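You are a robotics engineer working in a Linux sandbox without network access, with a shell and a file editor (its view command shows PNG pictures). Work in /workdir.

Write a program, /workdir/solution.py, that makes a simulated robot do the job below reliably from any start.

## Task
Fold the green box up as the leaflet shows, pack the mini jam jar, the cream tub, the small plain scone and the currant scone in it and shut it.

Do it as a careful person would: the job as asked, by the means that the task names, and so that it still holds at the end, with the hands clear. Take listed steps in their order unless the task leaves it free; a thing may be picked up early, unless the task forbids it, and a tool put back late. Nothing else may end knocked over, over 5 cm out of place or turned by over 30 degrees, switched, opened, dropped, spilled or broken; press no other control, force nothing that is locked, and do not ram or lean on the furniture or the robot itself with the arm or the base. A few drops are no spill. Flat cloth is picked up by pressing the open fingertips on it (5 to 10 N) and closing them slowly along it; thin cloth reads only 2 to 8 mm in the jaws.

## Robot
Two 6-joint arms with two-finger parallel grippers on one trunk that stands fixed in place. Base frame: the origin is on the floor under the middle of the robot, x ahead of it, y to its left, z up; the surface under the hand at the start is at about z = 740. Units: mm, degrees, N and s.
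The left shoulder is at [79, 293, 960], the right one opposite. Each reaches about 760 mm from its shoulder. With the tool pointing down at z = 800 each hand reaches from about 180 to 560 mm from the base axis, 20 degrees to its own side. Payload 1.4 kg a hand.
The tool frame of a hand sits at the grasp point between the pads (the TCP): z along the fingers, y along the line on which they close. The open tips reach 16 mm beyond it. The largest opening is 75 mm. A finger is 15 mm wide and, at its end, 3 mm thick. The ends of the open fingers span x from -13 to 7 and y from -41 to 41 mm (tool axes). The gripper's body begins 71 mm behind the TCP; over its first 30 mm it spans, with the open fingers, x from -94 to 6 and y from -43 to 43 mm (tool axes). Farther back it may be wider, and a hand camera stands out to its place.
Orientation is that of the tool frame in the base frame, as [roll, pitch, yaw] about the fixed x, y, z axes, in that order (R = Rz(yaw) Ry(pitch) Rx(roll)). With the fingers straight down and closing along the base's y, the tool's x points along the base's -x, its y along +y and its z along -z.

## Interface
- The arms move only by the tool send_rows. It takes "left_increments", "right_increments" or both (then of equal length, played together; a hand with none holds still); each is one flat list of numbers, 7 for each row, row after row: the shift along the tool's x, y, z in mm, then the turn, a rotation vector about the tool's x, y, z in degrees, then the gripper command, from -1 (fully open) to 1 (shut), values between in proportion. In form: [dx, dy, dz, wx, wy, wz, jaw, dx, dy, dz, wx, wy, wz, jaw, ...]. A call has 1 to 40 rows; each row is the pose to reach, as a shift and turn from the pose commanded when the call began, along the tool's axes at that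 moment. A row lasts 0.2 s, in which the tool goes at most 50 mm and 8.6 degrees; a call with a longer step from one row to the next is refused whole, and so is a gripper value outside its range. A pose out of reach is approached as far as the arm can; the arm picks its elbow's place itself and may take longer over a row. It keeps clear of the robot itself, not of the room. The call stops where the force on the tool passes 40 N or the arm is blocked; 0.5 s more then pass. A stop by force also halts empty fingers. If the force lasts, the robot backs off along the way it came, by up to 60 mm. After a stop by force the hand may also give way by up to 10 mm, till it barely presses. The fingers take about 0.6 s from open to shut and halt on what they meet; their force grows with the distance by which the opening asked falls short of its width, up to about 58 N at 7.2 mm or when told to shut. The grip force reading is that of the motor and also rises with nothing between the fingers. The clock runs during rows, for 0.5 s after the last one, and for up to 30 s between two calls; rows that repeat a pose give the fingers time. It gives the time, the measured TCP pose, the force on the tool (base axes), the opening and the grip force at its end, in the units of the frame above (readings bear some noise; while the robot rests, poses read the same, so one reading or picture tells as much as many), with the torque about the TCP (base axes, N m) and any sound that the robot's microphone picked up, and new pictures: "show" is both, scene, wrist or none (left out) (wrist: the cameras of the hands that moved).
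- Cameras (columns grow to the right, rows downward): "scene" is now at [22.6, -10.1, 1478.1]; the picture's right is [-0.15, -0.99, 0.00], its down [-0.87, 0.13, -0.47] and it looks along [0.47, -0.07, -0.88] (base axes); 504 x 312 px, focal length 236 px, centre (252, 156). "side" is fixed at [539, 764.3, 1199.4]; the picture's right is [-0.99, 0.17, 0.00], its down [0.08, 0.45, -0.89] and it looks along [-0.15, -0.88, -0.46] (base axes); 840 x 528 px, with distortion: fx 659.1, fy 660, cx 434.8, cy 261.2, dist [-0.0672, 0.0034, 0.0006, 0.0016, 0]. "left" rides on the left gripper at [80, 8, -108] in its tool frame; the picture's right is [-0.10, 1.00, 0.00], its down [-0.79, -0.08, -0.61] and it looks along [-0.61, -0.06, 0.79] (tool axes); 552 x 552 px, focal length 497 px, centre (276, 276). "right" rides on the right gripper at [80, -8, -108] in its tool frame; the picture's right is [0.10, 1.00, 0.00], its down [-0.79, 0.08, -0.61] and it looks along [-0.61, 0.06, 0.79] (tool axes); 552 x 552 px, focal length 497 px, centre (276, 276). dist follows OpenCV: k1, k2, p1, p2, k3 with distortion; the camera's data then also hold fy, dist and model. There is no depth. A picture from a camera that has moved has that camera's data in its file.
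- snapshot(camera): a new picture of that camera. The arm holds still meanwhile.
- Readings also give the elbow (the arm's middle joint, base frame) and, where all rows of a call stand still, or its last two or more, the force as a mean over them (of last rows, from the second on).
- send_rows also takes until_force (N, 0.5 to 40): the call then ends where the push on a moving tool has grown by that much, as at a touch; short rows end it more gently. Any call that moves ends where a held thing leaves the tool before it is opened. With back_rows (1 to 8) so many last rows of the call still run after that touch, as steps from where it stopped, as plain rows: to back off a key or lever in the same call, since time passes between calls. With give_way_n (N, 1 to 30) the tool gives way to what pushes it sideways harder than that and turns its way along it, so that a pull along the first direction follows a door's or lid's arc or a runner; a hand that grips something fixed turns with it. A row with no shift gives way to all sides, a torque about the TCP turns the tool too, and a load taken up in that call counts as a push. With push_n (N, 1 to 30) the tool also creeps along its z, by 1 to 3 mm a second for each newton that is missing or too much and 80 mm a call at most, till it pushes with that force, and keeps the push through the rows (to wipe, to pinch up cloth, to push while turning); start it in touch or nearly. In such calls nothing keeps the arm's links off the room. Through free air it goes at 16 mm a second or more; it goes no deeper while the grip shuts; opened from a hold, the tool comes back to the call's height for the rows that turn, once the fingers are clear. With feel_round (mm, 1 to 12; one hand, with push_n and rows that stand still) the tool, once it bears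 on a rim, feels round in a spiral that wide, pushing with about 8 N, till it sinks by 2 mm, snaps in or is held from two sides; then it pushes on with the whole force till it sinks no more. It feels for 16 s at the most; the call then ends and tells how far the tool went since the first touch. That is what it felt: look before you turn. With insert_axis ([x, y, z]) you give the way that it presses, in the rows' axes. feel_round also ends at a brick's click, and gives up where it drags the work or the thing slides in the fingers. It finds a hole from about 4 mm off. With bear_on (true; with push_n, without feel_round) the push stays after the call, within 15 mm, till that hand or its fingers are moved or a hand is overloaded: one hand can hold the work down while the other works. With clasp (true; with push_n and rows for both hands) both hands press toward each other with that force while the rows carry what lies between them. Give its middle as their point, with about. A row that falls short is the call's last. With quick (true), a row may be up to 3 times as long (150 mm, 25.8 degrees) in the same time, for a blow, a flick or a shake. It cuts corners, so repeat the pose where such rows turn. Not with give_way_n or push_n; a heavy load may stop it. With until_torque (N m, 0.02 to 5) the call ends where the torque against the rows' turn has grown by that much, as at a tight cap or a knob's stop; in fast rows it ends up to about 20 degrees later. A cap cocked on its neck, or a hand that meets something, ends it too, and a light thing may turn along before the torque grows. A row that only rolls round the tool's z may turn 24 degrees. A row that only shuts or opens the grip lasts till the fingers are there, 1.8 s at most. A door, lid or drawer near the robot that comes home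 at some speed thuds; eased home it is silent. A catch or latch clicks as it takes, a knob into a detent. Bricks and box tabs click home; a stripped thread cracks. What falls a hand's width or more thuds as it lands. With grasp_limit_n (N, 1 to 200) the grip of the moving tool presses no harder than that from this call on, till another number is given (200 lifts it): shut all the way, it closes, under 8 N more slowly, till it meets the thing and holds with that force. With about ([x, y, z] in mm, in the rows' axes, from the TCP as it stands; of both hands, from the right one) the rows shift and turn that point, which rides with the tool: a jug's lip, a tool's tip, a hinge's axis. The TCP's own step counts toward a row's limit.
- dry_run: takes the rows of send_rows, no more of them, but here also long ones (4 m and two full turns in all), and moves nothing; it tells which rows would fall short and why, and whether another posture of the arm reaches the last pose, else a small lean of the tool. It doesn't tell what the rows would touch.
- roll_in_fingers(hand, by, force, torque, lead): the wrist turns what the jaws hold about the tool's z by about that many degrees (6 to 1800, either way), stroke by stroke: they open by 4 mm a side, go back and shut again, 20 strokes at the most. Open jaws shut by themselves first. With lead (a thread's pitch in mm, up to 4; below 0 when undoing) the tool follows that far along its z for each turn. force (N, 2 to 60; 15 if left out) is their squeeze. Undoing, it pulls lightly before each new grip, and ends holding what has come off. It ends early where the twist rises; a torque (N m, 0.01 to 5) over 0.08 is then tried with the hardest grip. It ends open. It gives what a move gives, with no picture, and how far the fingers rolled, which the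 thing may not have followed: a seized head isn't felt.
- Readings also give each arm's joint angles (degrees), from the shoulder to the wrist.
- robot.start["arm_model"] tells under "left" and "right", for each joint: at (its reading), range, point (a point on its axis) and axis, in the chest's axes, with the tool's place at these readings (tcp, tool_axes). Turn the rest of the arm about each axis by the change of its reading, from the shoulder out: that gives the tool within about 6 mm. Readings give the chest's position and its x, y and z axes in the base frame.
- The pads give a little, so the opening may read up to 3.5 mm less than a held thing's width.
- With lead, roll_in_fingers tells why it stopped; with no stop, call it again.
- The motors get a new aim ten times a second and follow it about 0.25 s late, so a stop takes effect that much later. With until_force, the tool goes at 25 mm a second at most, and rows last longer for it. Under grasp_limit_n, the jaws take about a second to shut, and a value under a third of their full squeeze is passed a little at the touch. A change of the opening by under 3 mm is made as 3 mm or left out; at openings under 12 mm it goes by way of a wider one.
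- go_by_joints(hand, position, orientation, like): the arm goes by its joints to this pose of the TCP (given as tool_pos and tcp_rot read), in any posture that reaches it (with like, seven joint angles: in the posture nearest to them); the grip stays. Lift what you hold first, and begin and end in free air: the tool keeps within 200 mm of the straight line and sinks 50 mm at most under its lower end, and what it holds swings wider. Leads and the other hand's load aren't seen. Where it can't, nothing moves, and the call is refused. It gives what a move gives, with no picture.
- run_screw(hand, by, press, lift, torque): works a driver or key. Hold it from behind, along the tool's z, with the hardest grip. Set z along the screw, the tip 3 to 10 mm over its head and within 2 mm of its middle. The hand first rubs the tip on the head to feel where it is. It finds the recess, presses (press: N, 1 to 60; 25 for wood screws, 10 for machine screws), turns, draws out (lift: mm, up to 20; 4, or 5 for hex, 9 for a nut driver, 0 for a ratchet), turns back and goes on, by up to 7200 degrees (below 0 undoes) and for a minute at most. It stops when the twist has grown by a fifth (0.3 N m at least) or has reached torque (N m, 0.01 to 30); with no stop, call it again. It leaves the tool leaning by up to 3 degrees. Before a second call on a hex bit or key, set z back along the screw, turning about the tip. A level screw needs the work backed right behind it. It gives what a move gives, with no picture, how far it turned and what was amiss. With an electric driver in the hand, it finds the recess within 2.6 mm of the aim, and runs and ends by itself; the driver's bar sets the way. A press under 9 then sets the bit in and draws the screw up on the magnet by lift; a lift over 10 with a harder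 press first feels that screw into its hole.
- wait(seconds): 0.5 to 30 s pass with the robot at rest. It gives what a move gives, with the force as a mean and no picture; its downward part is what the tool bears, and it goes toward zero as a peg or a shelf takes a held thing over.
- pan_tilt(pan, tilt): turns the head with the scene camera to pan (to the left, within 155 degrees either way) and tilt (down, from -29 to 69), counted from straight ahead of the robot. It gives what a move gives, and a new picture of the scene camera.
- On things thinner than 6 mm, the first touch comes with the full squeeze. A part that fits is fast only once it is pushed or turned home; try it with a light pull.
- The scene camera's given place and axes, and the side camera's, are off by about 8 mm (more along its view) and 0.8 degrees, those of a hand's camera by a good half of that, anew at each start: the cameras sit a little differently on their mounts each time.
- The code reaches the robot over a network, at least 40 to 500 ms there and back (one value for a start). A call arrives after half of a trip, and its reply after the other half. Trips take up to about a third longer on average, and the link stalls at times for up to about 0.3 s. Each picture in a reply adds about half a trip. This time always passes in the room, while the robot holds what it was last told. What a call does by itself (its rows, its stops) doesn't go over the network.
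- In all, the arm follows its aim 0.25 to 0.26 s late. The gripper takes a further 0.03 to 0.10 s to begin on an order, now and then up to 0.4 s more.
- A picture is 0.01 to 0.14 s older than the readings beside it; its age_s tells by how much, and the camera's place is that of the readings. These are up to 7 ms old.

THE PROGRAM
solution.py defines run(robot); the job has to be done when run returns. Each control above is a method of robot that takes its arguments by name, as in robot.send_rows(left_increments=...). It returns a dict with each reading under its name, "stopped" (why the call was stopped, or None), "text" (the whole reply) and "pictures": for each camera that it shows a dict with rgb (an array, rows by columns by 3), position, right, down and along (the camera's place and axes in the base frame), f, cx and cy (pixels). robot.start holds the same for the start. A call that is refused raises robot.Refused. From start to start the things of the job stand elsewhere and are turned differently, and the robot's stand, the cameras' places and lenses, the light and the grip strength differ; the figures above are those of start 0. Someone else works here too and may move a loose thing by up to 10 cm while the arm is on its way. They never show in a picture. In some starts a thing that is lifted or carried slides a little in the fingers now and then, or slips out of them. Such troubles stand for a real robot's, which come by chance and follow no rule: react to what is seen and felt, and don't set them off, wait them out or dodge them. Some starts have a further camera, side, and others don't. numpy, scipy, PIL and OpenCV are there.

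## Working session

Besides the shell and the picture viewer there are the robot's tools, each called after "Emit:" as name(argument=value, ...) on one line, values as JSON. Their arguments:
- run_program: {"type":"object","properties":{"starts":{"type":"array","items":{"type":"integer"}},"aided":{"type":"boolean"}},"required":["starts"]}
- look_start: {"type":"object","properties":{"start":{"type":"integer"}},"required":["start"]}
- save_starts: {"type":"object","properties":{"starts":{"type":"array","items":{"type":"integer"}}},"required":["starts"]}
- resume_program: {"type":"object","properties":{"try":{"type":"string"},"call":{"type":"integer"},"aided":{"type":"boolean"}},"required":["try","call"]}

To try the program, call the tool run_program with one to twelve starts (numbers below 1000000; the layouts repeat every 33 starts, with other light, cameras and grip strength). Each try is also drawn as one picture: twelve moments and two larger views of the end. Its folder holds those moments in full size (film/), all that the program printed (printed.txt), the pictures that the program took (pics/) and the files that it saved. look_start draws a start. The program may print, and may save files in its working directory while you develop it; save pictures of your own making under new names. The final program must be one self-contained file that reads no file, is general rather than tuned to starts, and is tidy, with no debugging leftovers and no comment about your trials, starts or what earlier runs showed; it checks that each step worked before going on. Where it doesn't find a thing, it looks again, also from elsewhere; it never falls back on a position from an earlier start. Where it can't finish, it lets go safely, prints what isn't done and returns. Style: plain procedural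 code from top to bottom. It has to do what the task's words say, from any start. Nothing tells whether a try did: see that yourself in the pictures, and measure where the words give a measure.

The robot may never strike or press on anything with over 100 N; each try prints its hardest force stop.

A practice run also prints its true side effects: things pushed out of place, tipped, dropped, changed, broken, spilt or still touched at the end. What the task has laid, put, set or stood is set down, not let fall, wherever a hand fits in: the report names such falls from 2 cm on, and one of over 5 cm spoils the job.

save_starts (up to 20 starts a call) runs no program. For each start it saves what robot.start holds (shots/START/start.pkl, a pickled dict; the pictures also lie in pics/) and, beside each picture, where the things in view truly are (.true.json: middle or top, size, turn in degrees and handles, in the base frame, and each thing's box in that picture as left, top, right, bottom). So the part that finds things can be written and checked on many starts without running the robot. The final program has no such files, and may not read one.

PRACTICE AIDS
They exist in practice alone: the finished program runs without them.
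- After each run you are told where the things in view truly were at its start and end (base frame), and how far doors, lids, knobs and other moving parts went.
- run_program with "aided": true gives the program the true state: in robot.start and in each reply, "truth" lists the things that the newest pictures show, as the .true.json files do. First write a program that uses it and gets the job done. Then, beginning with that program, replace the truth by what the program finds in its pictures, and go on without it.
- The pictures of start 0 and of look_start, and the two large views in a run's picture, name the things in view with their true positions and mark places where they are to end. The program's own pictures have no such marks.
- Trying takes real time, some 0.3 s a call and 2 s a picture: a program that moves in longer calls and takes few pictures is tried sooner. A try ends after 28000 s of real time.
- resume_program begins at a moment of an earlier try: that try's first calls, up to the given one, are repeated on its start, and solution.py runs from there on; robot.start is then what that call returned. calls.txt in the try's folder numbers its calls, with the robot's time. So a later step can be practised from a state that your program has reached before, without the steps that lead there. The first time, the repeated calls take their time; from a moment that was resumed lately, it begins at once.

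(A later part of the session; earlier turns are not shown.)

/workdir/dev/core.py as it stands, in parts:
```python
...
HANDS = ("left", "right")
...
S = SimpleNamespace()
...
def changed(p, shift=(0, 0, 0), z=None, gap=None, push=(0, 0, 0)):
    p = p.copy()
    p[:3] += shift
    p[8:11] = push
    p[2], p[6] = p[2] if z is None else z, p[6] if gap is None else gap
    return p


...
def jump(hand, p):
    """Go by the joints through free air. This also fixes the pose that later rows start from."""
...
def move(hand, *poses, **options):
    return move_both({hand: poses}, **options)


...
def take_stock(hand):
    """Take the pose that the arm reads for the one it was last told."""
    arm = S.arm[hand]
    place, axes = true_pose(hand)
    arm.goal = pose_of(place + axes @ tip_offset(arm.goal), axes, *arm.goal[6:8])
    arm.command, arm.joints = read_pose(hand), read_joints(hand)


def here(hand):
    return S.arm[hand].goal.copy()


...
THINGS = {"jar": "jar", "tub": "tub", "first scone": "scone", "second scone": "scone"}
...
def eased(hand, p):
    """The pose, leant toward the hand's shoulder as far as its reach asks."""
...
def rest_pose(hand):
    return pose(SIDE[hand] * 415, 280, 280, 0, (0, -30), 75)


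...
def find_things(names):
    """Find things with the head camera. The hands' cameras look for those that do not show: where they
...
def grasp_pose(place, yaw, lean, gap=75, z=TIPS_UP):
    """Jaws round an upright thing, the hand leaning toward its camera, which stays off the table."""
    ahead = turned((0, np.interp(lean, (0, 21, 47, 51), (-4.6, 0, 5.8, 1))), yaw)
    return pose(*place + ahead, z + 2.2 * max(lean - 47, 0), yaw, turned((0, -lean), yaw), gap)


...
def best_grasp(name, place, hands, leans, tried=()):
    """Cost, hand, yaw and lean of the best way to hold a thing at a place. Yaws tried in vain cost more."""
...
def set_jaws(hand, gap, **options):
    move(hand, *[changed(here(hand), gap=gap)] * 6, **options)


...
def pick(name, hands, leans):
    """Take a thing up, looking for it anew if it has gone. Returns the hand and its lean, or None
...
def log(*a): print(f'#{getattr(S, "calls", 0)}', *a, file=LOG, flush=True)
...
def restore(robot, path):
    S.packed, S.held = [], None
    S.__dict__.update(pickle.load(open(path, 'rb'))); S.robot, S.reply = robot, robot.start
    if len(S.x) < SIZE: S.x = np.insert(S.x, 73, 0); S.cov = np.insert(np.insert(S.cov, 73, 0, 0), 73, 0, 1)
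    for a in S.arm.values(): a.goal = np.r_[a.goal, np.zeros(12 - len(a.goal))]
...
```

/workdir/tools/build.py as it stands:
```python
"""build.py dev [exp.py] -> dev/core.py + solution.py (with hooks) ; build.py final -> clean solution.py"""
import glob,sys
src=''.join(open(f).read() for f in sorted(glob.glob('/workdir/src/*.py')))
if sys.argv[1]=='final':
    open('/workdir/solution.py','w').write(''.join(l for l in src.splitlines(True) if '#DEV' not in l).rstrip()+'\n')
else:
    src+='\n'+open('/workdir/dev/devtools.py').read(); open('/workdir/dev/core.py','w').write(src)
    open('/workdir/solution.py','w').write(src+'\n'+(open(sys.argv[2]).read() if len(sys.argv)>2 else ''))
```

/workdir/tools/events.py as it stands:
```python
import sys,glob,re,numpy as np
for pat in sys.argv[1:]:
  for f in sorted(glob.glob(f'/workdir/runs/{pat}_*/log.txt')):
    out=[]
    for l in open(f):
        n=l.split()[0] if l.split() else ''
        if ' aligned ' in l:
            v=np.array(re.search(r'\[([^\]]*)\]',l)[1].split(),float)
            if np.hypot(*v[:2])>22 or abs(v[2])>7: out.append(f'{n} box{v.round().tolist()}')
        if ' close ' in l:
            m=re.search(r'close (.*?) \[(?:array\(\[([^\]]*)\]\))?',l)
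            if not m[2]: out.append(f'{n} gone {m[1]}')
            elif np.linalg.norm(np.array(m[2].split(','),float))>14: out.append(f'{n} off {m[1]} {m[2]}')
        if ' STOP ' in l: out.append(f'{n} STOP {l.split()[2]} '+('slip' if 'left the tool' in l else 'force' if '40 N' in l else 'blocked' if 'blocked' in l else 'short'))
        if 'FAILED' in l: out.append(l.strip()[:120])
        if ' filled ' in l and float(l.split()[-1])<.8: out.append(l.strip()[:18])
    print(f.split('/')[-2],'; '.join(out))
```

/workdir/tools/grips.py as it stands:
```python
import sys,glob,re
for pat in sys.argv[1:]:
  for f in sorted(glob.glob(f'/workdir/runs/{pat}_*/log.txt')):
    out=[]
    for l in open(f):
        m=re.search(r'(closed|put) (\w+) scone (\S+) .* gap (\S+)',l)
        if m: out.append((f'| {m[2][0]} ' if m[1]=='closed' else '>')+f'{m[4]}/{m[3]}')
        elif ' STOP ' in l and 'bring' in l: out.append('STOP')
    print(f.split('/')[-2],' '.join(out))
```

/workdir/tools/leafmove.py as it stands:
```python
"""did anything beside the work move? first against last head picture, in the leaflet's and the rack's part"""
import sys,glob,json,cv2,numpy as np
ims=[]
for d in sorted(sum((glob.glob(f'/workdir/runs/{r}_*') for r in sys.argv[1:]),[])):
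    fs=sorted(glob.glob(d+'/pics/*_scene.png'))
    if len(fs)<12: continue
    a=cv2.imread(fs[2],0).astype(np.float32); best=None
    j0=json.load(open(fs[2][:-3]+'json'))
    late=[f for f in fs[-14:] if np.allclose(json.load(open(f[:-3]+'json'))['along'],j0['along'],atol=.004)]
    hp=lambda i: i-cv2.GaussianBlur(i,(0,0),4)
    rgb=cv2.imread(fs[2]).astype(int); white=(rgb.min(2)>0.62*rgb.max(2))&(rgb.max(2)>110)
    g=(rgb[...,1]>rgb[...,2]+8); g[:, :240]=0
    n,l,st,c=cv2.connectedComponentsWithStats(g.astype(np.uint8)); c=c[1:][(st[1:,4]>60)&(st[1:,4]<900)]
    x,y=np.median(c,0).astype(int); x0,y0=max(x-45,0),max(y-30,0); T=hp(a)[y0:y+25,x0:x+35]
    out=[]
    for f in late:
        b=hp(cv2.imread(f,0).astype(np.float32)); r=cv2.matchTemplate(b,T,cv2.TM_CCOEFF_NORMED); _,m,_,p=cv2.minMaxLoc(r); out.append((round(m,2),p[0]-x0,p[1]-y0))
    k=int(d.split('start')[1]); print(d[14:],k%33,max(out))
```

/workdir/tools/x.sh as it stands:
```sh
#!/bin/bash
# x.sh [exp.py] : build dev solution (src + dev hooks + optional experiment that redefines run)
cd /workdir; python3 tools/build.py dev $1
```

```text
truly, at the start (base frame, mm): green box middle [410.0, 76.0, 741.0], turned -123.0 degrees; mini jam jar middle [512.0, -274.0, 761.0], turned 15.0 degrees; green box inside top [413.0, 73.0, 743.0], turned -123.0 degrees; cream tub middle [630.0, -213.0, 757.0], turned -10.0 degrees; small plain scone middle [700.0, 181.0, 758.0], turned -36.0 degrees; currant scone middle [569.0, 355.0, 758.0], turned 56.0 degrees; green box front wall middle [330.0, 127.0, 741.0], turned to 0.0 degrees (shut 90.0, open 0.0); green box right front ear middle [262.0, 19.0, 741.0], turned to -0.0 degrees (shut 90.0, open 0.0); green box left front ear middle [400.0, 233.0, 741.0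], turned to -0.0 degrees (shut 90.0, open 0.0); green box right outer wall middle [336.0, -39.0, 741.0], turned to 0.0 degrees (shut 90.0, open 0.0); green box left outer wall middle [483.0, 190.0, 741.0], turned to 0.0 degrees (shut 90.0, open 0.0); green box right wall top middle [316.0, -70.0, 741.0], turned to 0.0 degrees (shut 90.0, open 0.0); green box back wall middle [489.0, 24.0, 741.0], turned to -0.0 degrees (shut 90.0, open 0.0); green box left wall top middle [503.0, 221.0, 741.0], turned to 0.0 degrees (shut 90.0, open 0.0); green box right inner wall middle [297.0, -100.0, 741.0], turned to 0.0 degrees (shut 90.0, open 0.0); green box right back ear middle [419.0, -82.0, 741.0], turned to 0.0 degrees (shut 90.0, open 0.0)
truly, at the end (base frame, mm): green box middle [393.0, 11.0, 741.0], turned -90.0 degrees; mini jam jar middle [371.0, -35.0, 764.0], turned 10.0 degrees; green box inside top [397.0, 11.0, 743.0], turned -90.0 degrees; cream tub middle [417.0, 59.0, 760.0], turned -16.0 degrees; small plain scone middle [370.0, 30.0, 761.0], turned -25.0 degrees; currant scone middle [415.0, -5.0, 761.0], turned 5.0 degrees; striped candy cane middle [399.0, 434.0, 786.0], turned -90.0 degrees; gingerbread fence middle [399.0, 518.0, 770.0], turned -90.0 degrees; pointed fir biscuit middle [449.0, 472.0, 791.0], turned -90.0 degrees; gingerbread chimney middle [499.0, 437.0, 784.0], turned -90.0 degrees; red door biscuit middle [399.0, 601.0, 777.0], turned -90.0 degrees; flat-topped fir biscuit middle [449.0, 568.0, 785.0], turned -90.0 degrees; gingerbread side wall middle [499.0, 551.0, 784.0], turned -90.0 degrees; slotted biscuit stand middle [499.0, 520.0, 751.0], turned -90.0 degrees; gingerbread roof panel middle [549.0, 520.0, 798.0], turned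 -90.0 degrees; green box left wall top middle [393.0, 112.0, 808.0], turned to 82.3 degrees (shut 90.0, open 0.0)
truly, parts that move: green box front wall turns from 90 (shut) to 0 (open) degrees: 0 at the start, 0 to 160.2 on the way, 89.2 at the end; green box right front ear turns from 90 (shut) to 0 (open) degrees: -0 at the start, -74.3 to 172 on the way, 89.6 at the end; green box left front ear turns from 90 (shut) to 0 (open) degrees: -0 at the start, -74.3 to 172 on the way, 89.6 at the end; green box right outer wall turns from 90 (shut) to 0 (open) degrees: 0 at the start, 0 to 90.4 on the way, 89.6 at the end; green box left outer wall turns from 90 (shut) to 0 (open) degrees: 0 at the start, -0.1 to 90.4 on the way, 89.6 at the end; green box right wall top turns from 90 (shut) to 0 (open) degrees: 0 at the start, -0.1 to 98.7 on the way, 81.5 at the end; green box back wall turns from 90 (shut) to 0 (open) degrees: -0 at the start, -0 to 91.5 on the way, 91.1 at the end; green box left wall top turns from 90 (shut) to 0 (open) degrees: 0 at the start, -0.1 to 98.5 on the way, 82.3 at the end

start 691: the program ran to its end; ended at 945 s after 454 calls; force stops 0; side effects: none; picture: runs/115_start691/film.png
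truly, at the start (base frame, mm): green box middle [346.0, 54.0, 741.0], turned -60.0 degrees; mini jam jar middle [538.0, -256.0, 761.0], turned -79.0 degrees; green box inside top [350.0, 56.0, 743.0], turned -60.0 degrees; cream tub middle [445.0, -400.0, 757.0], turned 22.0 degrees; small plain scone middle [571.0, 214.0, 761.0], turned 112.0 degrees; currant scone middle [382.0, 332.0, 758.0], turned 131.0 degrees; green box right front ear middle [328.0, -103.0, 741.0], turned to -0.0 degrees (shut 90.0, open 0.0); green box left outer wall middle [279.0, 173.0, 741.0], turned to 0.0 degrees (shut 90.0, open 0.0); green box right outer wall middle [414.0, -64.0, 741.0], turned to -0.0 degrees (shut 90.0, open 0.0); green box left wall top middle [261.0, 204.0, 741.0], turned to 0.0 degrees (shut 90.0, open 0.0); green box left back ear middle [364.0, 211.0, 741.0], turned to 0.0 degrees (shut 90.0, open 0.0); green box back wall middle [428.0, 101.0, 742.0], turned to 0.0 degrees (shut 90.0, open 0.0); green box right wall top middle [432.0, -96.0, 741.0], turned to -0.0 degrees (shut 90.0, open 0.0); green box left front ear middle [202.0, 119.0, 741.0], turned to -0.0 degrees (shut 90.0, open 0.0); green box front wall middle [264.0, 7.0, 741.0], turned to 0.0 degrees (shut 90.0, open 0.0); green box right inner wall middle [450.0, -127.0, 741.0], turned to -0.0 degrees (shut 90.0, open 0.0)
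truly, at the end (base frame, mm): green box middle [391.0, 4.0, 741.0], turned -90.0 degrees; mini jam jar middle [412.0, -17.0, 764.0], turned -86.0 degrees; green box inside top [395.0, 4.0, 743.0], turned -90.0 degrees; cream tub middle [414.0, 45.0, 760.0], turned 40.0 degrees; small plain scone middle [367.0, 22.0, 761.0], turned 121.0 degrees; currant scone middle [367.0, -39.0, 761.0], turned 122.0 degrees; striped candy cane middle [349.0, 434.0, 786.0], turned -90.0 degrees; pointed fir biscuit middle [399.0, 472.0, 791.0], turned -90.0 degrees; gingerbread fence middle [349.0, 518.0, 770.0], turned -90.0 degrees; gingerbread chimney middle [449.0, 437.0, 784.0], turned -90.0 degrees; flat-topped fir biscuit middle [399.0, 568.0, 785.0], turned -90.0 degrees; red door biscuit middle [349.0, 601.0, 777.0], turned -90.0 degrees; gingerbread side wall middle [449.0, 551.0, 784.0], turned -90.0 degrees; gingerbread roof panel middle [499.0, 520.0, 798.0], turned -90.0 degrees; slotted biscuit stand middle [449.0, 520.0, 751.0], turned -90.0 degrees; doorway gable middle [549.0, 520.0, 815.0], turned -90.0 degrees
truly, parts that move: green box right front ear turns from 90 (shut) to 0 (open) degrees: -0 at the start, -74.1 to 172 on the way, 89.6 at the end; green box left outer wall turns from 90 (shut) to 0 (open) degrees: 0 at the start, 0 to 90.4 on the way, 89.6 at the end; green box right outer wall turns from 90 (shut) to 0 (open) degrees: -0 at the start, -0 to 90.4 on the way, 89.6 at the end; green box left wall top turns from 90 (shut) to 0 (open) degrees: 0 at the start, -0.6 to 98.7 on the way, 82 at the end; green box left back ear turns from 90 (shut) to 0 (open) degrees: 0 at the start, -1.2 to 170.5 on the way, 89.6 at the end; green box back wall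 turns from 90 (shut) to 0 (open) degrees: 0 at the start, 0 to 91.1 on the way, 91.1 at the end; green box right wall top turns from 90 (shut) to 0 (open) degrees: -0 at the start, -0 to 98.5 on the way, 81.3 at the end; green box left front ear turns from 90 (shut) to 0 (open) degrees: -0 at the start, -74.1 to 172 on the way, 89.5 at the end

start 692: the program ran to its end; ended at 1070 s after 478 calls; force stops 0; side effects: none; picture: runs/115_start692/film.png
truly, at the start (base frame, mm): green box middle [301.0, -2.0, 741.0], turned -52.0 degrees; mini jam jar middle [311.0, -241.0, 761.0], turned 64.0 degrees; green box inside top [304.0, 0.0, 743.0], turned -52.0 degrees; cream tub middle [502.0, -240.0, 757.0], turned 9.0 degrees; small plain scone middle [474.0, 366.0, 758.0], turned -26.0 degrees; currant scone middle [373.0, 301.0, 758.0], turned -18.0 degrees; green box left back ear middle [294.0, 155.0, 741.0], turned to 0.0 degrees (shut 90.0, open 0.0); green box right outer wall middle [385.0, -109.0, 741.0], turned to 0.0 degrees (shut 90.0, open 0.0); green box right front ear middle [307.0, -160.0, 741.0], turned to -0.0 degrees (shut 90.0, open 0.0); green box left outer wall middle [216.0, 105.0, 741.0], turned to 0.0 degrees (shut 90.0, open 0.0); green box back wall middle [375.0, 56.0, 741.0], turned to -0.0 degrees (shut 90.0, open 0.0); green box right wall top middle [408.0, -138.0, 741.0], turned to 0.0 degrees (shut 90.0, open 0.0); green box front wall middle [227.0, -61.0, 741.0], turned to 0.0 degrees (shut 90.0, open 0.0); green box left lid wing middle [376.0, 206.0, 741.0], turned to 0.0 degrees (shut 90.0, open 0.0); green box left wall top middle [193.0, 133.0, 741.0], turned to 0.0 degrees (shut 90.0,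 open 0.0); green box right inner wall middle [430.0, -166.0, 741.0], turned to 0.0 degrees (shut 90.0, open 0.0)
truly, at the end (base frame, mm): green box middle [384.0, 5.0, 741.0], turned -91.0 degrees; mini jam jar middle [408.0, 44.0, 764.0], turned 30.0 degrees; green box inside top [388.0, 5.0, 743.0], turned -91.0 degrees; cream tub middle [407.0, -16.0, 760.0], turned -1.0 degrees; small plain scone middle [356.0, 22.0, 761.0], turned -36.0 degrees; currant scone middle [358.0, -39.0, 761.0], turned -21.0 degrees; striped candy cane middle [299.0, 484.0, 786.0], turned -90.0 degrees; pointed fir biscuit middle [349.0, 522.0, 791.0], turned -90.0 degrees; gingerbread chimney middle [399.0, 487.0, 784.0], turned -90.0 degrees; gingerbread fence middle [299.0, 568.0, 770.0], turned -90.0 degrees; flat-topped fir biscuit middle [349.0, 618.0, 785.0], turned -90.0 degrees; gingerbread roof panel middle [449.0, 570.0, 798.0], turned -90.0 degrees; gingerbread side wall middle [399.0, 601.0, 784.0], turned -90.0 degrees; slotted biscuit stand middle [399.0, 570.0, 751.0], turned -90.0 degrees; red door biscuit middle [299.0, 651.0, 777.0], turned -90.0 degrees; doorway gable middle [499.0, 570.0, 815.0], turned -90.0 degrees
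truly, parts that move: green box left back ear turns from 90 (shut) to 0 (open) degrees: 0 at the start, 0 to 171.9 on the way, 89.6 at the end; green box right outer wall turns from 90 (shut) to 0 (open) degrees: 0 at the start, 0 to 90.4 on the way, 89.6 at the end; green box right front ear turns from 90 (shut) to 0 (open) degrees: -0 at the start, -72.7 to 172 on the way, 89.5 at the end; green box left outer wall turns from 90 (shut) to 0 (open) degrees: 0 at the start, 0 to 90.4 on the way, 89.6 at the end; green box back wall turns from 90 (shut) to 0 (open) degrees: -0 at the start, -0.1 to 91.2 on the way, 91.1 at the end; green box right wall top turns from 90 (shut) to 0 (open) degrees: 0 at the start, -0.3 to 98.5 on the way, 82.4 at the end; green box front wall turns from 90 (shut) to 0 (open) degrees: 0 at the start, 0 to 159.6 on the way, 89.2 at the end; green box left lid wing turns from 90 (shut) to 0 (open) degrees: 0 at the start, 0 to 172 on the way, 91.3 at the end

start 711: the program ran to its end; ended at 1097 s after 480 calls; force stops 0; side effects: none; picture: runs/115_start711/film.png
truly, at the start (base frame, mm): green box middle [407.0, 86.0, 741.0], turned -67.0 degrees; mini jam jar middle [585.0, -174.0, 761.0], turned -96.0 degrees; green box inside top [411.0, 87.0, 743.0], turned -67.0 degrees; cream tub middle [542.0, -253.0, 757.0], turned -158.0 degrees; small plain scone middle [693.0, 331.0, 758.0], turned 124.0 degrees; currant scone middle [427.0, 429.0, 758.0], turned 156.0 degrees; green box left wall top middle [340.0, 245.0, 741.0], turned to 0.0 degrees (shut 90.0, open 0.0); green box left outer wall middle [354.0, 211.0, 741.0], turned to 0.0 degrees (shut 90.0, open 0.0); green box left inner wall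 middle [326.0, 278.0, 741.0], turned to 0.0 degrees (shut 90.0, open 0.0); green box left front ear middle [272.0, 167.0, 741.0], turned to -0.0 degrees (shut 90.0, open 0.0); green box left back ear middle [444.0, 239.0, 741.0], turned to 0.0 degrees (shut 90.0, open 0.0); green box front wall middle [321.0, 49.0, 741.0], turned to 0.0 degrees (shut 90.0, open 0.0); green box back wall middle [495.0, 123.0, 741.0], turned to -0.0 degrees (shut 90.0, open 0.0); green box left lid wing middle [535.0, 266.0, 741.0], turned to 0.0 degrees (shut 90.0, open 0.0); green box lid middle [580.0, 159.0, 741.0], turned to -0.0 degrees (shut 90.0, open 0.0); striped candy cane middle [399.0, 534.0, 786.0], turned -90.0 degrees
truly, at the end (base frame, mm): green box middle [396.0, 0.0, 741.0], turned -91.0 degrees; mini jam jar middle [415.0, -18.0, 764.0], turned -112.0 degrees; green box inside top [400.0, 0.0, 743.0], turned -91.0 degrees; cream tub middle [373.0, -44.0, 760.0], turned -167.0 degrees; small plain scone middle [421.0, 40.0, 761.0], turned 123.0 degrees; currant scone middle [368.0, 19.0, 761.0], turned 134.0 degrees; striped candy cane middle [399.0, 534.0, 786.0], turned -90.0 degrees; pointed fir biscuit middle [449.0, 572.0, 791.0], turned -90.0 degrees; gingerbread chimney middle [499.0, 537.0, 784.0], turned -90.0 degrees; gingerbread fence middle [399.0, 618.0, 770.0], turned -90.0 degrees; flat-topped fir biscuit middle [449.0, 668.0, 785.0], turned -90.0 degrees; green box left wall top middle [399.0, 100.0, 808.0], turned to 82.3 degrees (shut 90.0, open 0.0); red door biscuit middle [399.0, 701.0, 777.0], turned -90.0 degrees; gingerbread side wall middle [499.0, 651.0, 784.0], turned -90.0 degrees; green box right wall top middle [394.0, -100.0,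 808.0], turned to 81.7 degrees (shut 90.0, open 0.0); slotted biscuit stand middle [499.0, 620.0, 751.0], turned -90.0 degrees
truly, parts that move: green box left wall top turns from 90 (shut) to 0 (open) degrees: 0 at the start, 0 to 99.3 on the way, 82.3 at the end; green box left outer wall turns from 90 (shut) to 0 (open) degrees: 0 at the start, 0 to 90.4 on the way, 89.6 at the end; green box left inner wall turns from 90 (shut) to 0 (open) degrees: 0 at the start, 0 to 104.2 on the way, 97 at the end; green box left front ear turns from 90 (shut) to 0 (open) degrees: -0 at the start, -70.3 to 172 on the way, 89.6 at the end; green box left back ear turns from 90 (shut) to 0 (open) degrees: 0 at the start, 0 to 169.4 on the way, 89.6 at the end; green box front wall turns from 90 (shut) to 0 (open) degrees: 0 at the start, 0 to 158.9 on the way, 89.2 at the end; green box back wall turns from 90 (shut) to 0 (open) degrees: -0 at the start, -0 to 92.2 on the way, 91.1 at the end; green box left lid wing turns from 90 (shut) to 0 (open) degrees: 0 at the start, 0 to 172 on the way, 91.7 at the end

start 716: the program ran to its end; ended at 1010 s after 504 calls; force stops 0; side effects: none; picture: runs/115_start716/film.png
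truly, at the start (base frame, mm): green box middle [444.0, 213.0, 742.0], turned -59.0 degrees; mini jam jar middle [505.0, -182.0, 761.0], turned 75.0 degrees; green box inside top [447.0, 215.0, 743.0], turned -59.0 degrees; cream tub middle [433.0, -154.0, 757.0], turned -9.0 degrees; small plain scone middle [620.0, 322.0, 761.0], turned -52.0 degrees; currant scone middle [627.0, 425.0, 761.0], turned 0.0 degrees; green box left front ear middle [299.0, 275.0, 741.0], turned to 0.0 degrees (shut 90.0, open 0.0); green box front wall middle [362.0, 165.0, 741.0], turned to 0.0 degrees (shut 90.0, open 0.0); green box left outer wall middle [374.0, 331.0, 742.0], turned to 0.0 degrees (shut 90.0, open 0.0); green box left wall top middle [356.0, 362.0, 742.0], turned to -0.0 degrees (shut 90.0, open 0.0); green box left inner wall middle [337.0, 393.0, 742.0], turned to 0.0 degrees (shut 90.0, open 0.0); green box left back ear middle [459.0, 370.0, 742.0], turned to 0.0 degrees (shut 90.0, open 0.0); green box back wall middle [525.0, 261.0, 741.0], turned to -0.0 degrees (shut 90.0, open 0.0); green box right front ear middle [428.0, 56.0, 742.0], turned to -0.0 degrees (shut 90.0, open 0.0); green box right outer wall middle [513.0, 96.0, 742.0], turned to -0.0 degrees (shut 90.0, open 0.0); striped candy cane middle [399.0, 534.0, 786.0], turned -90.0 degrees
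truly, at the end (base frame, mm): green box middle [396.0, -2.0, 741.0], turned -91.0 degrees; mini jam jar middle [375.0, 13.0, 764.0], turned 58.0 degrees; green box inside top [400.0, -2.0, 743.0], turned -91.0 degrees; cream tub middle [374.0, -48.0, 760.0], turned -35.0 degrees; small plain scone middle [418.0, -17.0, 761.0], turned -78.0 degrees; currant scone middle [419.0, 44.0, 761.0], turned -36.0 degrees; striped candy cane middle [399.0, 534.0, 786.0], turned -90.0 degrees; pointed fir biscuit middle [449.0, 572.0, 791.0], turned -90.0 degrees; gingerbread chimney middle [499.0, 537.0, 784.0], turned -90.0 degrees; gingerbread fence middle [399.0, 618.0, 770.0], turned -90.0 degrees; flat-topped fir biscuit middle [449.0, 668.0, 785.0], turned -90.0 degrees; green box left wall top middle [398.0, 98.0, 808.0], turned to 81.6 degrees (shut 90.0, open 0.0); red door biscuit middle [399.0, 701.0, 777.0], turned -90.0 degrees; gingerbread side wall middle [499.0, 651.0, 784.0], turned -90.0 degrees; green box right wall top middle [393.0, -102.0, 808.0], turned to 81.9 degrees (shut 90.0, open 0.0); slotted biscuit stand middle [499.0, 620.0, 751.0], turned -90.0 degrees
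truly, parts that move: green box left front ear turns from 90 (shut) to 0 (open) degrees: 0 at the start, -74.6 to 172 on the way, 89.5 at the end; green box front wall turns from 90 (shut) to 0 (open) degrees: 0 at the start, 0 to 160.3 on the way, 89.2 at the end; green box left outer wall turns from 90 (shut) to 0 (open) degrees: 0 at the start, 0 to 90.4 on the way, 89.6 at the end; green box left wall top turns from 90 (shut) to 0 (open) degrees: -0 at the start, -0.2 to 99.3 on the way, 81.6 at the end; green box left inner wall turns from 90 (shut) to 0 (open) degrees: 0 at the start, 0 to 110.5 on the way, 97.7 at the end; green box left back ear turns from 90 (shut) to 0 (open) degrees: 0 at the start, 0 to 169.4 on the way, 89.6 at the end; green box back wall turns from 90 (shut) to 0 (open) degrees: -0 at the start, -0 to 91.1 on the way, 91.1 at the end; green box right front ear turns from 90 (shut) to 0 (open) degrees: -0 at the start, -74.6 to 172 on the way, 89.5 at the end

start 722: the program ran to its end; ended at 1159 s after 560 calls; force stops 0; side effects: none; picture: runs/115_start722/film.png
truly, at the start (base frame, mm): green box middle [471.0, 192.0, 742.0], turned -47.0 degrees; mini jam jar middle [352.0, -271.0, 761.0], turned -131.0 degrees; green box inside top [474.0, 195.0, 744.0], turned -47.0 degrees; cream tub middle [219.0, 62.0, 757.0], turned 8.0 degrees; small plain scone middle [273.0, 431.0, 758.0], turned -168.0 degrees; currant scone middle [447.0, 449.0, 758.0], turned 175.0 degrees; green box left front ear middle [316.0, 222.0, 742.0], turned to -0.0 degrees (shut 90.0, open 0.0); green box left inner wall middle [329.0, 345.0, 742.0], turned to 0.1 degrees (shut 90.0, open 0.0); green box left wall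 top middle [353.0, 319.0, 742.0], turned to 0.1 degrees (shut 90.0, open 0.0); green box left outer wall middle [378.0, 292.0, 742.0], turned to 0.2 degrees (shut 90.0, open 0.0); green box front wall middle [402.0, 128.0, 743.0], turned to 0.0 degrees (shut 90.0, open 0.0); green box left back ear middle [453.0, 349.0, 742.0], turned to 0.2 degrees (shut 90.0, open 0.0); striped candy cane middle [299.0, 534.0, 786.0], turned -90.0 degrees; green box right front ear middle [490.0, 35.0, 744.0], turned to 1.2 degrees (shut 90.0, open 0.0); gingerbread chimney middle [399.0, 537.0, 784.0], turned -90.0 degrees; pointed fir biscuit middle [349.0, 572.0, 791.0], turned -90.0 degrees
truly, at the end (base frame, mm): green box middle [380.0, 94.0, 741.0], turned -90.0 degrees; mini jam jar middle [408.0, 74.0, 764.0], turned -139.0 degrees; green box inside top [384.0, 94.0, 743.0], turned -90.0 degrees; cream tub middle [359.0, 113.0, 760.0], turned 5.0 degrees; small plain scone middle [402.0, 138.0, 761.0], turned 120.0 degrees; currant scone middle [359.0, 48.0, 761.0], turned -10.0 degrees; striped candy cane middle [299.0, 534.0, 786.0], turned -90.0 degrees; gingerbread chimney middle [399.0, 537.0, 784.0], turned -90.0 degrees; pointed fir biscuit middle [349.0, 572.0, 791.0], turned -90.0 degrees; gingerbread fence middle [299.0, 618.0, 770.0], turned -90.0 degrees; green box left wall top middle [379.0, 194.0, 808.0], turned to 81.3 degrees (shut 90.0, open 0.0); green box left front ear middle [345.0, 193.0, 774.0], turned to 89.6 degrees (shut 90.0, open 0.0); green box left outer wall middle [379.0, 197.0, 775.0], turned to 89.6 degrees (shut 90.0, open 0.0); gingerbread roof panel middle [449.0, 620.0, 798.0], turned -90.0 degrees; green box left lid wing middle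 [380.0, 186.0, 781.0], turned to 90.0 degrees (shut 90.0, open 0.0); green box left inner wall middle [379.0, 190.0, 776.0], turned to 98.1 degrees (shut 90.0, open 0.0)
truly, parts that move: green box left front ear turns from 90 (shut) to 0 (open) degrees: -0 at the start, -71 to 172 on the way, 89.6 at the end; green box left inner wall turns from 90 (shut) to 0 (open) degrees: 0.1 at the start, 0 to 109.6 on the way, 98.1 at the end; green box left wall top turns from 90 (shut) to 0 (open) degrees: 0.1 at the start, 0.1 to 98.2 on the way, 81.3 at the end; green box left outer wall turns from 90 (shut) to 0 (open) degrees: 0.2 at the start, -0.1 to 90.4 on the way, 89.6 at the end; green box front wall turns from 90 (shut) to 0 (open) degrees: 0 at the start, 0 to 159.2 on the way, 89.2 at the end; green box left back ear turns from 90 (shut) to 0 (open) degrees: 0.2 at the start, 0.2 to 171.9 on the way, 89.6 at the end; green box right front ear turns from 90 (shut) to 0 (open) degrees: 1.2 at the start, -71 to 172 on the way, 89.5 at the end; green box back wall turns from 90 (shut) to 0 (open) degrees: 0.1 at the start, -0.1 to 92.2 on the way, 91.1 at the end
```

```bash
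cd /workdir; python3 tools/events.py 115; python3 tools/grips.py 115; python3 tools/leafmove.py 115 107; grep -n -E "grasp|park|closed|put |close |there|STOP|FAIL|filled" runs/115_start689/log.txt | grep -E "scone|STOP" | cut -c1-170
```

```text
115_start684 
115_start685 
115_start686 
115_start687 
115_start688 
115_start689 #85 STOP carry/bring slip
115_start690 
115_start691 
115_start692 
115_start711 
115_start716 
115_start722 
115_start684 | f 41.1/3.6 >41.1/3.9 | s 44.5/1.6 >44.5/1.8 | s 43.9/2.1 >44.2/2.2 | f 43.5/1.8 >43.5/2.2
115_start685 | f 41.2/3.9 >41.2/4.7 | s 42.0/3.3 >42.0/2.8 | s 41.8/3.2 >41.8/3.1 | f 43.5/2.6 >43.5/3.2
115_start686 | s 44.3/1.8 >44.3/1.5 | f 44.3/1.0 >44.3/1.1 | f 40.7/4.7 >40.7/4.4 | s 43.9/1.9 >44.3/2.3
115_start687 | f 44.4/1.6 >44.4/1.1 | s 40.9/4.2 >40.9/4.3
115_start688 | f 44.4/2.1 >44.4/1.7 | f 40.7/4.2 >40.7/4.6 | s 43.9/1.9 >43.9/2.0
115_start689 | f 39.7/5.5 >39.7/6.0 | s 43.2/2.5 >43.2/2.3 | s 44.5/1.4 >37.1/4.8 STOP | f 44.2/1.5 >44.2/1.3 | s 38.1/3.7 >38.1/3.7
115_start690 | s 40.9/3.8 >40.9/3.9 | f 43.0/2.8 >43.0/1.9 | s 41.6/3.7 >41.6/3.6
115_start691 | f 38.5/5.8 >38.5/5.8 | s 41.7/3.8 >41.7/2.8 | f 41.5/2.9 >41.5/2.3 | s 43.0/2.3 >43.0/2.4
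115_start692 | f 41.2/4.2 >41.2/3.5 | s 40.6/3.8 >40.6/4.0 | f 44.1/1.9 >44.1/1.4 | s 43.8/1.2 >43.8/1.3
115_start711 | f 44.5/1.7 >44.5/1.6 | s 44.0/1.3 >44.0/2.1 | f 41.7/2.9 >41.7/4.3
115_start716 | f 41.0/2.8 >41.0/3.1 | s 41.6/2.6 >41.6/2.7 | s 43.0/2.5 >43.0/2.1 | f 42.2/2.8 >42.2/2.9
115_start722 | f 44.5/1.2 >40.3/5.3 | s 40.7/4.0 >40.7/4.1 | s 41.0/4.0 >41.0/3.5 | f 43.1/2.4 >43.1/1.7 | s 43.5/1.8 >43.3/1.5
107_start672 12 (1.0, np.int64(0), np.int64(0))
107_start673 13 (1.0, np.int64(0), np.int64(0))
107_start674 14 (0.99, np.int64(0), np.int64(0))
107_start675 15 (1.0, np.int64(0), np.int64(0))
107_start676 16 (0.99, np.int64(0), np.int64(0))
107_start677 17 (0.95, np.int64(0), np.int64(0))
107_start678 18 (0.99, np.int64(0), np.int64(0))
107_start679 19 (1.0, np.int64(0), np.int64(0))
107_start680 20 (0.94, np.int64(0), np.int64(0))
107_start681 21 (1.0, np.int64(0), np.int64(0))
107_start682 22 (1.0, np.int64(0), np.int64(0))
107_start683 23 (1.0, np.int64(0), np.int64(0))
115_start684 24 (1.0, np.int64(0), np.int64(0))
115_start685 25 (0.98, np.int64(0), np.int64(0))
115_start686 26 (0.99, np.int64(0), np.int64(0))
115_start687 27 (1.0, np.int64(0), np.int64(0))
115_start688 28 (1.0, np.int64(0), np.int64(0))
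115_start689 29 (0.29, np.int64(5), np.int64(17))
115_start690 30 (0.98, np.int64(0), np.int64(0))
115_start691 31 (0.99, np.int64(0), np.int64(0))
115_start692 32 (0.99, np.int64(0), np.int64(0))
115_start711 18 (1.0, np.int64(0), np.int64(0))
115_start716 23 (1.0, np.int64(0), np.int64(0))
115_start722 29 (0.31, np.int64(14), np.int64(12))
14:#34 grasp first scone 4.9 left 76 42
15:#36 close first scone [array([ 4.7, -4.2])] [array([-426.6,  276.8])]
16:#38 there first scone 0.66 0.66
17:#40 closed first scone 5.5 l tip [-311.7   17.7    9.7] err [ 0.5 -3.  -2.3] F [1.1 0.2 0.5] gap 39.7 
18:#41 park first scone [-520.  640.] 32.0 42
19:#44 put first scone 6.0 l tip [-132.7  351.2   11.8] err [-0.1 -1.6  0.8] F [ 0.9 -1.8  1.5] gap 39.7 
21:#48 grasp second scone 4.9 left -24 14
22:#51 close second scone [array([ 4. , -1.2])] [array([-444.1,  454.2])]
23:#53 there second scone 0.68 0.68
24:#55 closed second scone 2.5 l tip [-202.4  158.    11.1] err [ 0.2 -0.6 -0.9] F [0.9 0.4 2.6] gap 43.2 
25:#56 park second scone [-16. 352.] 45.0 14
26:#59 put second scone 2.3 l tip [  45.2 -205.6   10.3] err [ 0.6 -0.3 -0.7] F [0.1 0.4 1.4] gap 43.2 
28:#63 grasp second scone 2.2 right 48 22
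29:#65 close second scone [array([-0. , -4.6])] [array([-18.9, 347.4])]
30:#67 there second scone 0.6 0.6
31:#69 closed second scone 1.4 r tip [  39.6 -207.5   13.5] err [-0.4 -2.2  1.5] F [-0.4 -1.1  2.4] gap 44.5 
32:#70 park second scone [368. 400.] 21.0 22
33:#73 put second scone 4.8 r tip [ 363.5 -427.3   15.8] err [0.  1.1 4.8] F [-1.3 -0.7  4.1] gap 37.1 
41:#85 STOP carry/bring stopped in row 6 (right hand): the held thing left the tool; the commanded pose is now the measured one []
191:#403 grasp first scone 4.6 left 21 44
192:#406 close first scone [array([ 0.6, -2.2])] [array([-520.2,  641.4])]
193:#409 there first scone 0.74 0.74
194:#411 closed first scone 1.5 l tip [-378.4  259.    11.1] err [ 0.6  0.9 -0.9] F [ 0.6 -0.5  1.5] gap 44.2 
195:#416 put first scone 1.3 l tip [-42.8  29.5  14.3] err [-0.8  0.4 -0.7] F [0.2 0.  2.4] gap 44.2 
211:#439 grasp second scone 1.9 right -12 24
212:#441 close second scone [array([-5.2, -0.4])] [array([366.7, 403.4])]
213:#443 there second scone 0.54 0.54
214:#445 closed second scone 3.7 r tip [512.   19.5   8.9] err [-0.3 -4.7 -3.1] F [-0.9 -0.8  0.9] gap 38.1 
215:#450 put second scone 3.7 r tip [ 42.7 -24.3  16.5] err [-1.3 -3.   1.5] F [-1.7  0.8  1.2] gap 38.1 
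```

```bash
cd /workdir && cat > exp/e22.py <<'EOF'
ASK, LIMIT = 41, 3
def rd(hand): return f"{S.reply[hand+'_finger_gap']}/{S.reply[hand+'_grasp_force']}"
def grip(hand, name, p):
    move(hand, p, step=12)
    set_jaws(hand, ASK, grasp_limit_n=LIMIT)
    OUT[:] = [rd(hand)]
    return True
OUT = []
def run(robot):
    restore(robot, '/workdir/runs/107_start683/cal.pkl')
    for h in HANDS: take_stock(h)
    S.arm['left'].goal[6] = 75
    for h in HANDS: jump(h, rest_pose(h))
    find_things(THINGS)
    spots = {'first scone': [(-250, 400), (-330, 600)], 'second scone': [(-400, 380), (-420, 560)]}
    for k in range(36):
        name = list(spots)[k % 2]
        place = np.array(spots[name][k // 2 % 2], float)
        got = pick(name, ['left'], (22, 44)[k // 4 % 2:][:1]) or pick(name, ['left'], (47,))
        hand, lean = got
        p = grasp_pose(place, best_grasp(name, place, [hand], [lean])[2], lean)
        q = here(hand)
        for r in (changed(q, z=66), changed(p, z=66), changed(q, z=66), changed(p, z=66), changed(p, z=24), changed(p, z=11)):
            ok = move(hand, changed(r, gap=ASK), step=22 if r[2] > 30 else 10, spin=5, again=False); OUT.append(rd(hand) + ('' if ok else 'STOP'))
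            if S.reply[hand+'_finger_gap'] < 43 and S.reply[hand+'_grasp_force'] < 1: break
        log('RES', name[0], ' '.join(OUT))
        set_jaws(hand, 59, grasp_limit_n=200); move(hand, eased(hand, changed(here(hand), z=66)), step=20)
        S.things[name] = place
EOF
tools/x.sh exp/e22.py
```

```text
(no output)
```

Emit:
resume_program(try="107_start683", call=62)

```text
start 683: the program ran to its end; ended at 1580 s after 524 calls; force stops 0; side effects: none; picture: runs/116_start683/film.png
truly, at the start (base frame, mm): green box middle [444.0, 213.0, 742.0], turned -59.0 degrees; mini jam jar middle [505.0, -182.0, 761.0], turned 75.0 degrees; green box inside top [447.0, 215.0, 743.0], turned -59.0 degrees; cream tub middle [433.0, -154.0, 757.0], turned -9.0 degrees; small plain scone middle [620.0, 322.0, 761.0], turned -52.0 degrees; currant scone middle [627.0, 425.0, 761.0], turned 0.0 degrees; green box left front ear middle [299.0, 275.0, 741.0], turned to 0.0 degrees (shut 90.0, open 0.0); green box left outer wall middle [374.0, 331.0, 742.0], turned to 0.0 degrees (shut 90.0, open 0.0); green box left wall top middle [356.0, 362.0, 742.0], turned to -0.0 degrees (shut 90.0, open 0.0); green box left inner wall middle [337.0, 393.0, 742.0], turned to 0.0 degrees (shut 90.0, open 0.0); green box front wall middle [362.0, 165.0, 741.0], turned to 0.0 degrees (shut 90.0, open 0.0); green box left back ear middle [459.0, 370.0, 742.0], turned to 0.0 degrees (shut 90.0, open 0.0); green box right front ear middle [428.0, 56.0, 742.0], turned to -0.0 degrees (shut 90.0, open 0.0); green box back wall middle [525.0, 261.0, 741.0], turned to -0.0 degrees (shut 90.0, open 0.0); striped candy cane middle [399.0, 534.0, 786.0],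 turned -90.0 degrees; green box left lid wing middle [546.0, 409.0, 741.0], turned to 0.0 degrees (shut 90.0, open 0.0)
truly, at the end (base frame, mm): green box middle [444.0, 213.0, 741.0], turned -59.0 degrees; mini jam jar middle [628.0, -238.0, 761.0], turned 67.0 degrees; green box inside top [447.0, 215.0, 743.0], turned -59.0 degrees; cream tub middle [519.0, -368.0, 757.0], turned -37.0 degrees; small plain scone middle [600.0, 323.0, 761.0], turned -54.0 degrees; currant scone middle [560.0, 413.0, 761.0], turned 1.0 degrees; green box left lid wing middle [546.0, 409.0, 741.0], turned to -0.0 degrees (shut 90.0, open 0.0); green box left back ear middle [459.0, 370.0, 742.0], turned to 0.0 degrees (shut 90.0, open 0.0); green box lid middle [605.0, 308.0, 741.0], turned to -0.0 degrees (shut 90.0, open 0.0); gingerbread chimney middle [499.0, 537.0, 784.0], turned -90.0 degrees; green box tuck flap middle [682.0, 354.0, 742.0], turned to 0.0 degrees (shut 90.0, open 0.0); green box back wall middle [525.0, 261.0, 741.0], turned to 0.0 degrees (shut 90.0, open 0.0); pointed fir biscuit middle [449.0, 572.0, 791.0], turned -90.0 degrees; striped candy cane middle [399.0, 534.0, 786.0], turned -90.0 degrees; gingerbread roof panel middle [549.0, 620.0, 798.0], turned -90.0 degrees; doorway gable middle [599.0, 620.0, 815.0], turned -90.0 degrees
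truly, parts that move: green box left front ear turns from 90 (shut) to 0 (open) degrees: 0 at the start, 0 to 0 on the way, 0 at the end; green box left outer wall turns from 90 (shut) to 0 (open) degrees: 0 at the start, 0 to 0 on the way, 0 at the end; green box left wall top turns from 90 (shut) to 0 (open) degrees: -0 at the start, -0.1 to -0 on the way, -0 at the end; green box left inner wall turns from 90 (shut) to 0 (open) degrees: 0 at the start, 0 to 0.1 on the way, 0 at the end; green box front wall turns from 90 (shut) to 0 (open) degrees: 0 at the start, 0 to 0 on the way, 0 at the end; green box left back ear turns from 90 (shut) to 0 (open) degrees: 0 at the start, 0 to 0 on the way, 0 at the end; green box right front ear turns from 90 (shut) to 0 (open) degrees: -0 at the start, -0 to -0 on the way, 0 at the end; green box back wall turns from 90 (shut) to 0 (open) degrees: -0 at the start, -0 to -0 on the way, 0 at the end
```

```bash
cd /workdir && grep -E "RES|STOP" runs/116_start683/log.txt | cut -c1-130
```

```text
#48 RES f 42.0/3.3 42.0/2.7 42.0/2.5 42.0/2.1 42.0/2.8 42.0/2.7 42.0/2.1
#62 RES s 41.8/2.2 41.8/2.1 41.8/2.4 41.8/2.3 41.8/2.9 41.8/3.2 41.5/2.0
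#76 RES f 41.8/3.1 41.8/2.5 41.8/2.6 41.8/3.1 41.8/2.2 41.8/3.7 41.8/3.2
#90 RES s 41.8/2.5 41.8/2.9 41.8/2.5 41.8/3.0 41.8/2.2 41.8/2.8 41.8/2.5
#105 RES f 42.0/3.4 41.8/2.3 41.8/2.4 41.8/2.4 41.8/2.9 41.8/2.5 41.8/2.4
#113 STOP grip/set_jaws stopped in row 6 (left hand): the held thing left the tool; the commanded pose is now the measured one []
#120 RES s 40.8/3.8 40.8/3.4 40.8/3.4 40.8/3.1 40.8/3.5 40.8/3.5 40.8/3.0
#128 STOP grip/set_jaws stopped in row 6 (left hand): the held thing left the tool; the commanded pose is now the measured one []
#135 RES f 42.0/2.7 42.0/2.3 42.0/2.5 42.0/2.9 42.0/3.0 42.0/2.3 42.0/2.3
#149 RES s 42.7/3.2 42.5/2.3 42.5/2.1 42.5/1.9 42.5/2.3 42.5/1.8 42.5/1.3
#165 RES f 41.8/3.0 41.8/2.9 41.8/2.8 41.8/2.4 41.8/2.7 41.8/3.0 41.8/3.1
#179 RES s 41.5/3.0 41.5/2.9 41.5/3.0 41.5/2.6 41.5/2.3 41.5/2.8 41.3/3.1
#193 RES f 42.2/2.1 42.2/1.7 42.2/2.8 42.2/2.4 42.2/2.8 42.2/2.0 42.2/2.2
#207 RES s 41.8/2.6 41.8/2.0 41.8/2.6 41.8/2.3 41.8/2.5 41.8/3.0 41.8/2.4
#222 RES f 42.0/2.6 42.0/2.7 42.0/2.7 42.0/2.4 42.0/2.5 42.0/2.8 41.8/2.3
#236 RES s 42.2/2.6 42.2/2.6 42.2/1.8 42.2/2.6 42.2/2.1 42.2/2.5 42.2/2.0
#250 RES f 41.8/2.3 41.8/2.9 41.8/2.9 41.8/2.7 41.8/2.5 41.8/2.6 41.8/2.5
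#264 RES s 41.5/3.4 41.5/2.7 41.5/2.8 41.5/2.9 41.5/2.9 41.5/2.8 41.5/2.5
#280 RES f 42.2/2.6 42.2/2.7 42.2/2.8 42.2/2.3 42.2/2.9 42.2/2.5 42.2/2.0
#296 RES s 41.5/2.8 41.5/2.7 41.5/2.4 41.5/2.7 41.5/2.8 41.5/2.7 41.5/2.6
#310 RES f 41.8/2.7 41.8/2.4 41.8/2.9 41.8/3.0 41.8/2.6 41.8/2.8 41.8/2.9
#324 RES s 41.8/2.7 41.8/2.4 41.8/2.6 41.8/2.9 41.8/2.4 41.8/2.4 41.8/2.7
#339 RES f 41.8/3.2 41.8/2.9 41.8/2.7 41.8/2.2 41.8/2.2 41.8/2.8 41.8/2.5
#353 RES s 41.5/2.7 41.5/2.7 41.5/2.5 41.5/2.7 41.5/2.5 41.5/2.8 41.5/2.9
#361 STOP grip/set_jaws stopped in row 6 (left hand): the held thing left the tool; the commanded pose is now the measured one []
#368 RES f 39.6/4.8 39.6/4.1 39.6/4.5 39.6/5.2 39.6/5.1 39.6/4.6 39.6/4.2
#382 RES s 42.7/2.2 42.5/2.1 42.5/2.4 42.5/2.1 42.5/2.1 42.5/1.7 42.5/1.7
#398 RES f 41.5/3.2 41.5/3.2 41.5/2.7 41.5/2.5 41.5/3.5 41.5/2.8 41.5/2.8
#412 RES s 41.3/3.5 41.3/3.1 41.3/3.2 41.3/3.4 41.3/2.4 41.3/2.8 41.3/2.9
#426 RES f 41.8/3.2 41.8/2.3 41.8/2.8 41.8/2.8 41.8/2.6 41.8/2.9 41.8/2.4
#434 STOP grip/set_jaws stopped in row 6 (left hand): the held thing left the tool; the commanded pose is now the measured one []
#441 RES s 40.8/3.5 40.8/3.6 40.8/3.5 40.8/3.0 40.8/3.3 40.8/3.7 40.8/3.4
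#450 STOP grip/set_jaws stopped in row 6 (left hand): the held thing left the tool; the commanded pose is now the measured one []
#457 RES f 40.8/3.2 40.8/3.0 40.8/3.1 40.8/3.1 40.8/3.2 40.8/2.8 40.8/3.6
#467 STOP <module>/run stopped in row 17 (left hand): the held thing left the tool; the commanded pose is now the measured one []
#467 RES s 41.8/2.3 41.8/2.9 42.0/0.0STOP
#481 RES f 41.5/2.5 41.5/2.7 41.5/3.1 41.5/2.7 41.5/2.7 41.5/2.3 41.5/2.2
#495 RES s 42.2/2.5 42.2/1.8 42.2/2.3 42.2/2.1 42.2/2.3 42.2/2.2 42.2/1.3
#511 RES f 42.0/2.1 42.0/2.4 42.0/2.1 42.0/2.7 42.0/2.2 42.0/2.3 42.0/1.7
#525 RES s 41.8/2.9 41.8/2.5 41.8/3.0 41.8/3.3 41.8/3.1 41.8/2.5 41.8/2.5
#539 RES f 41.8/2.6 41.8/2.9 41.8/2.0 41.8/3.6 41.8/3.1 41.8/2.5 41.8/2.7
#553 RES s 41.5/3.2 41.5/2.8 41.5/3.4 41.5/2.9 41.5/2.9 41.5/2.7 41.5/3.2
```

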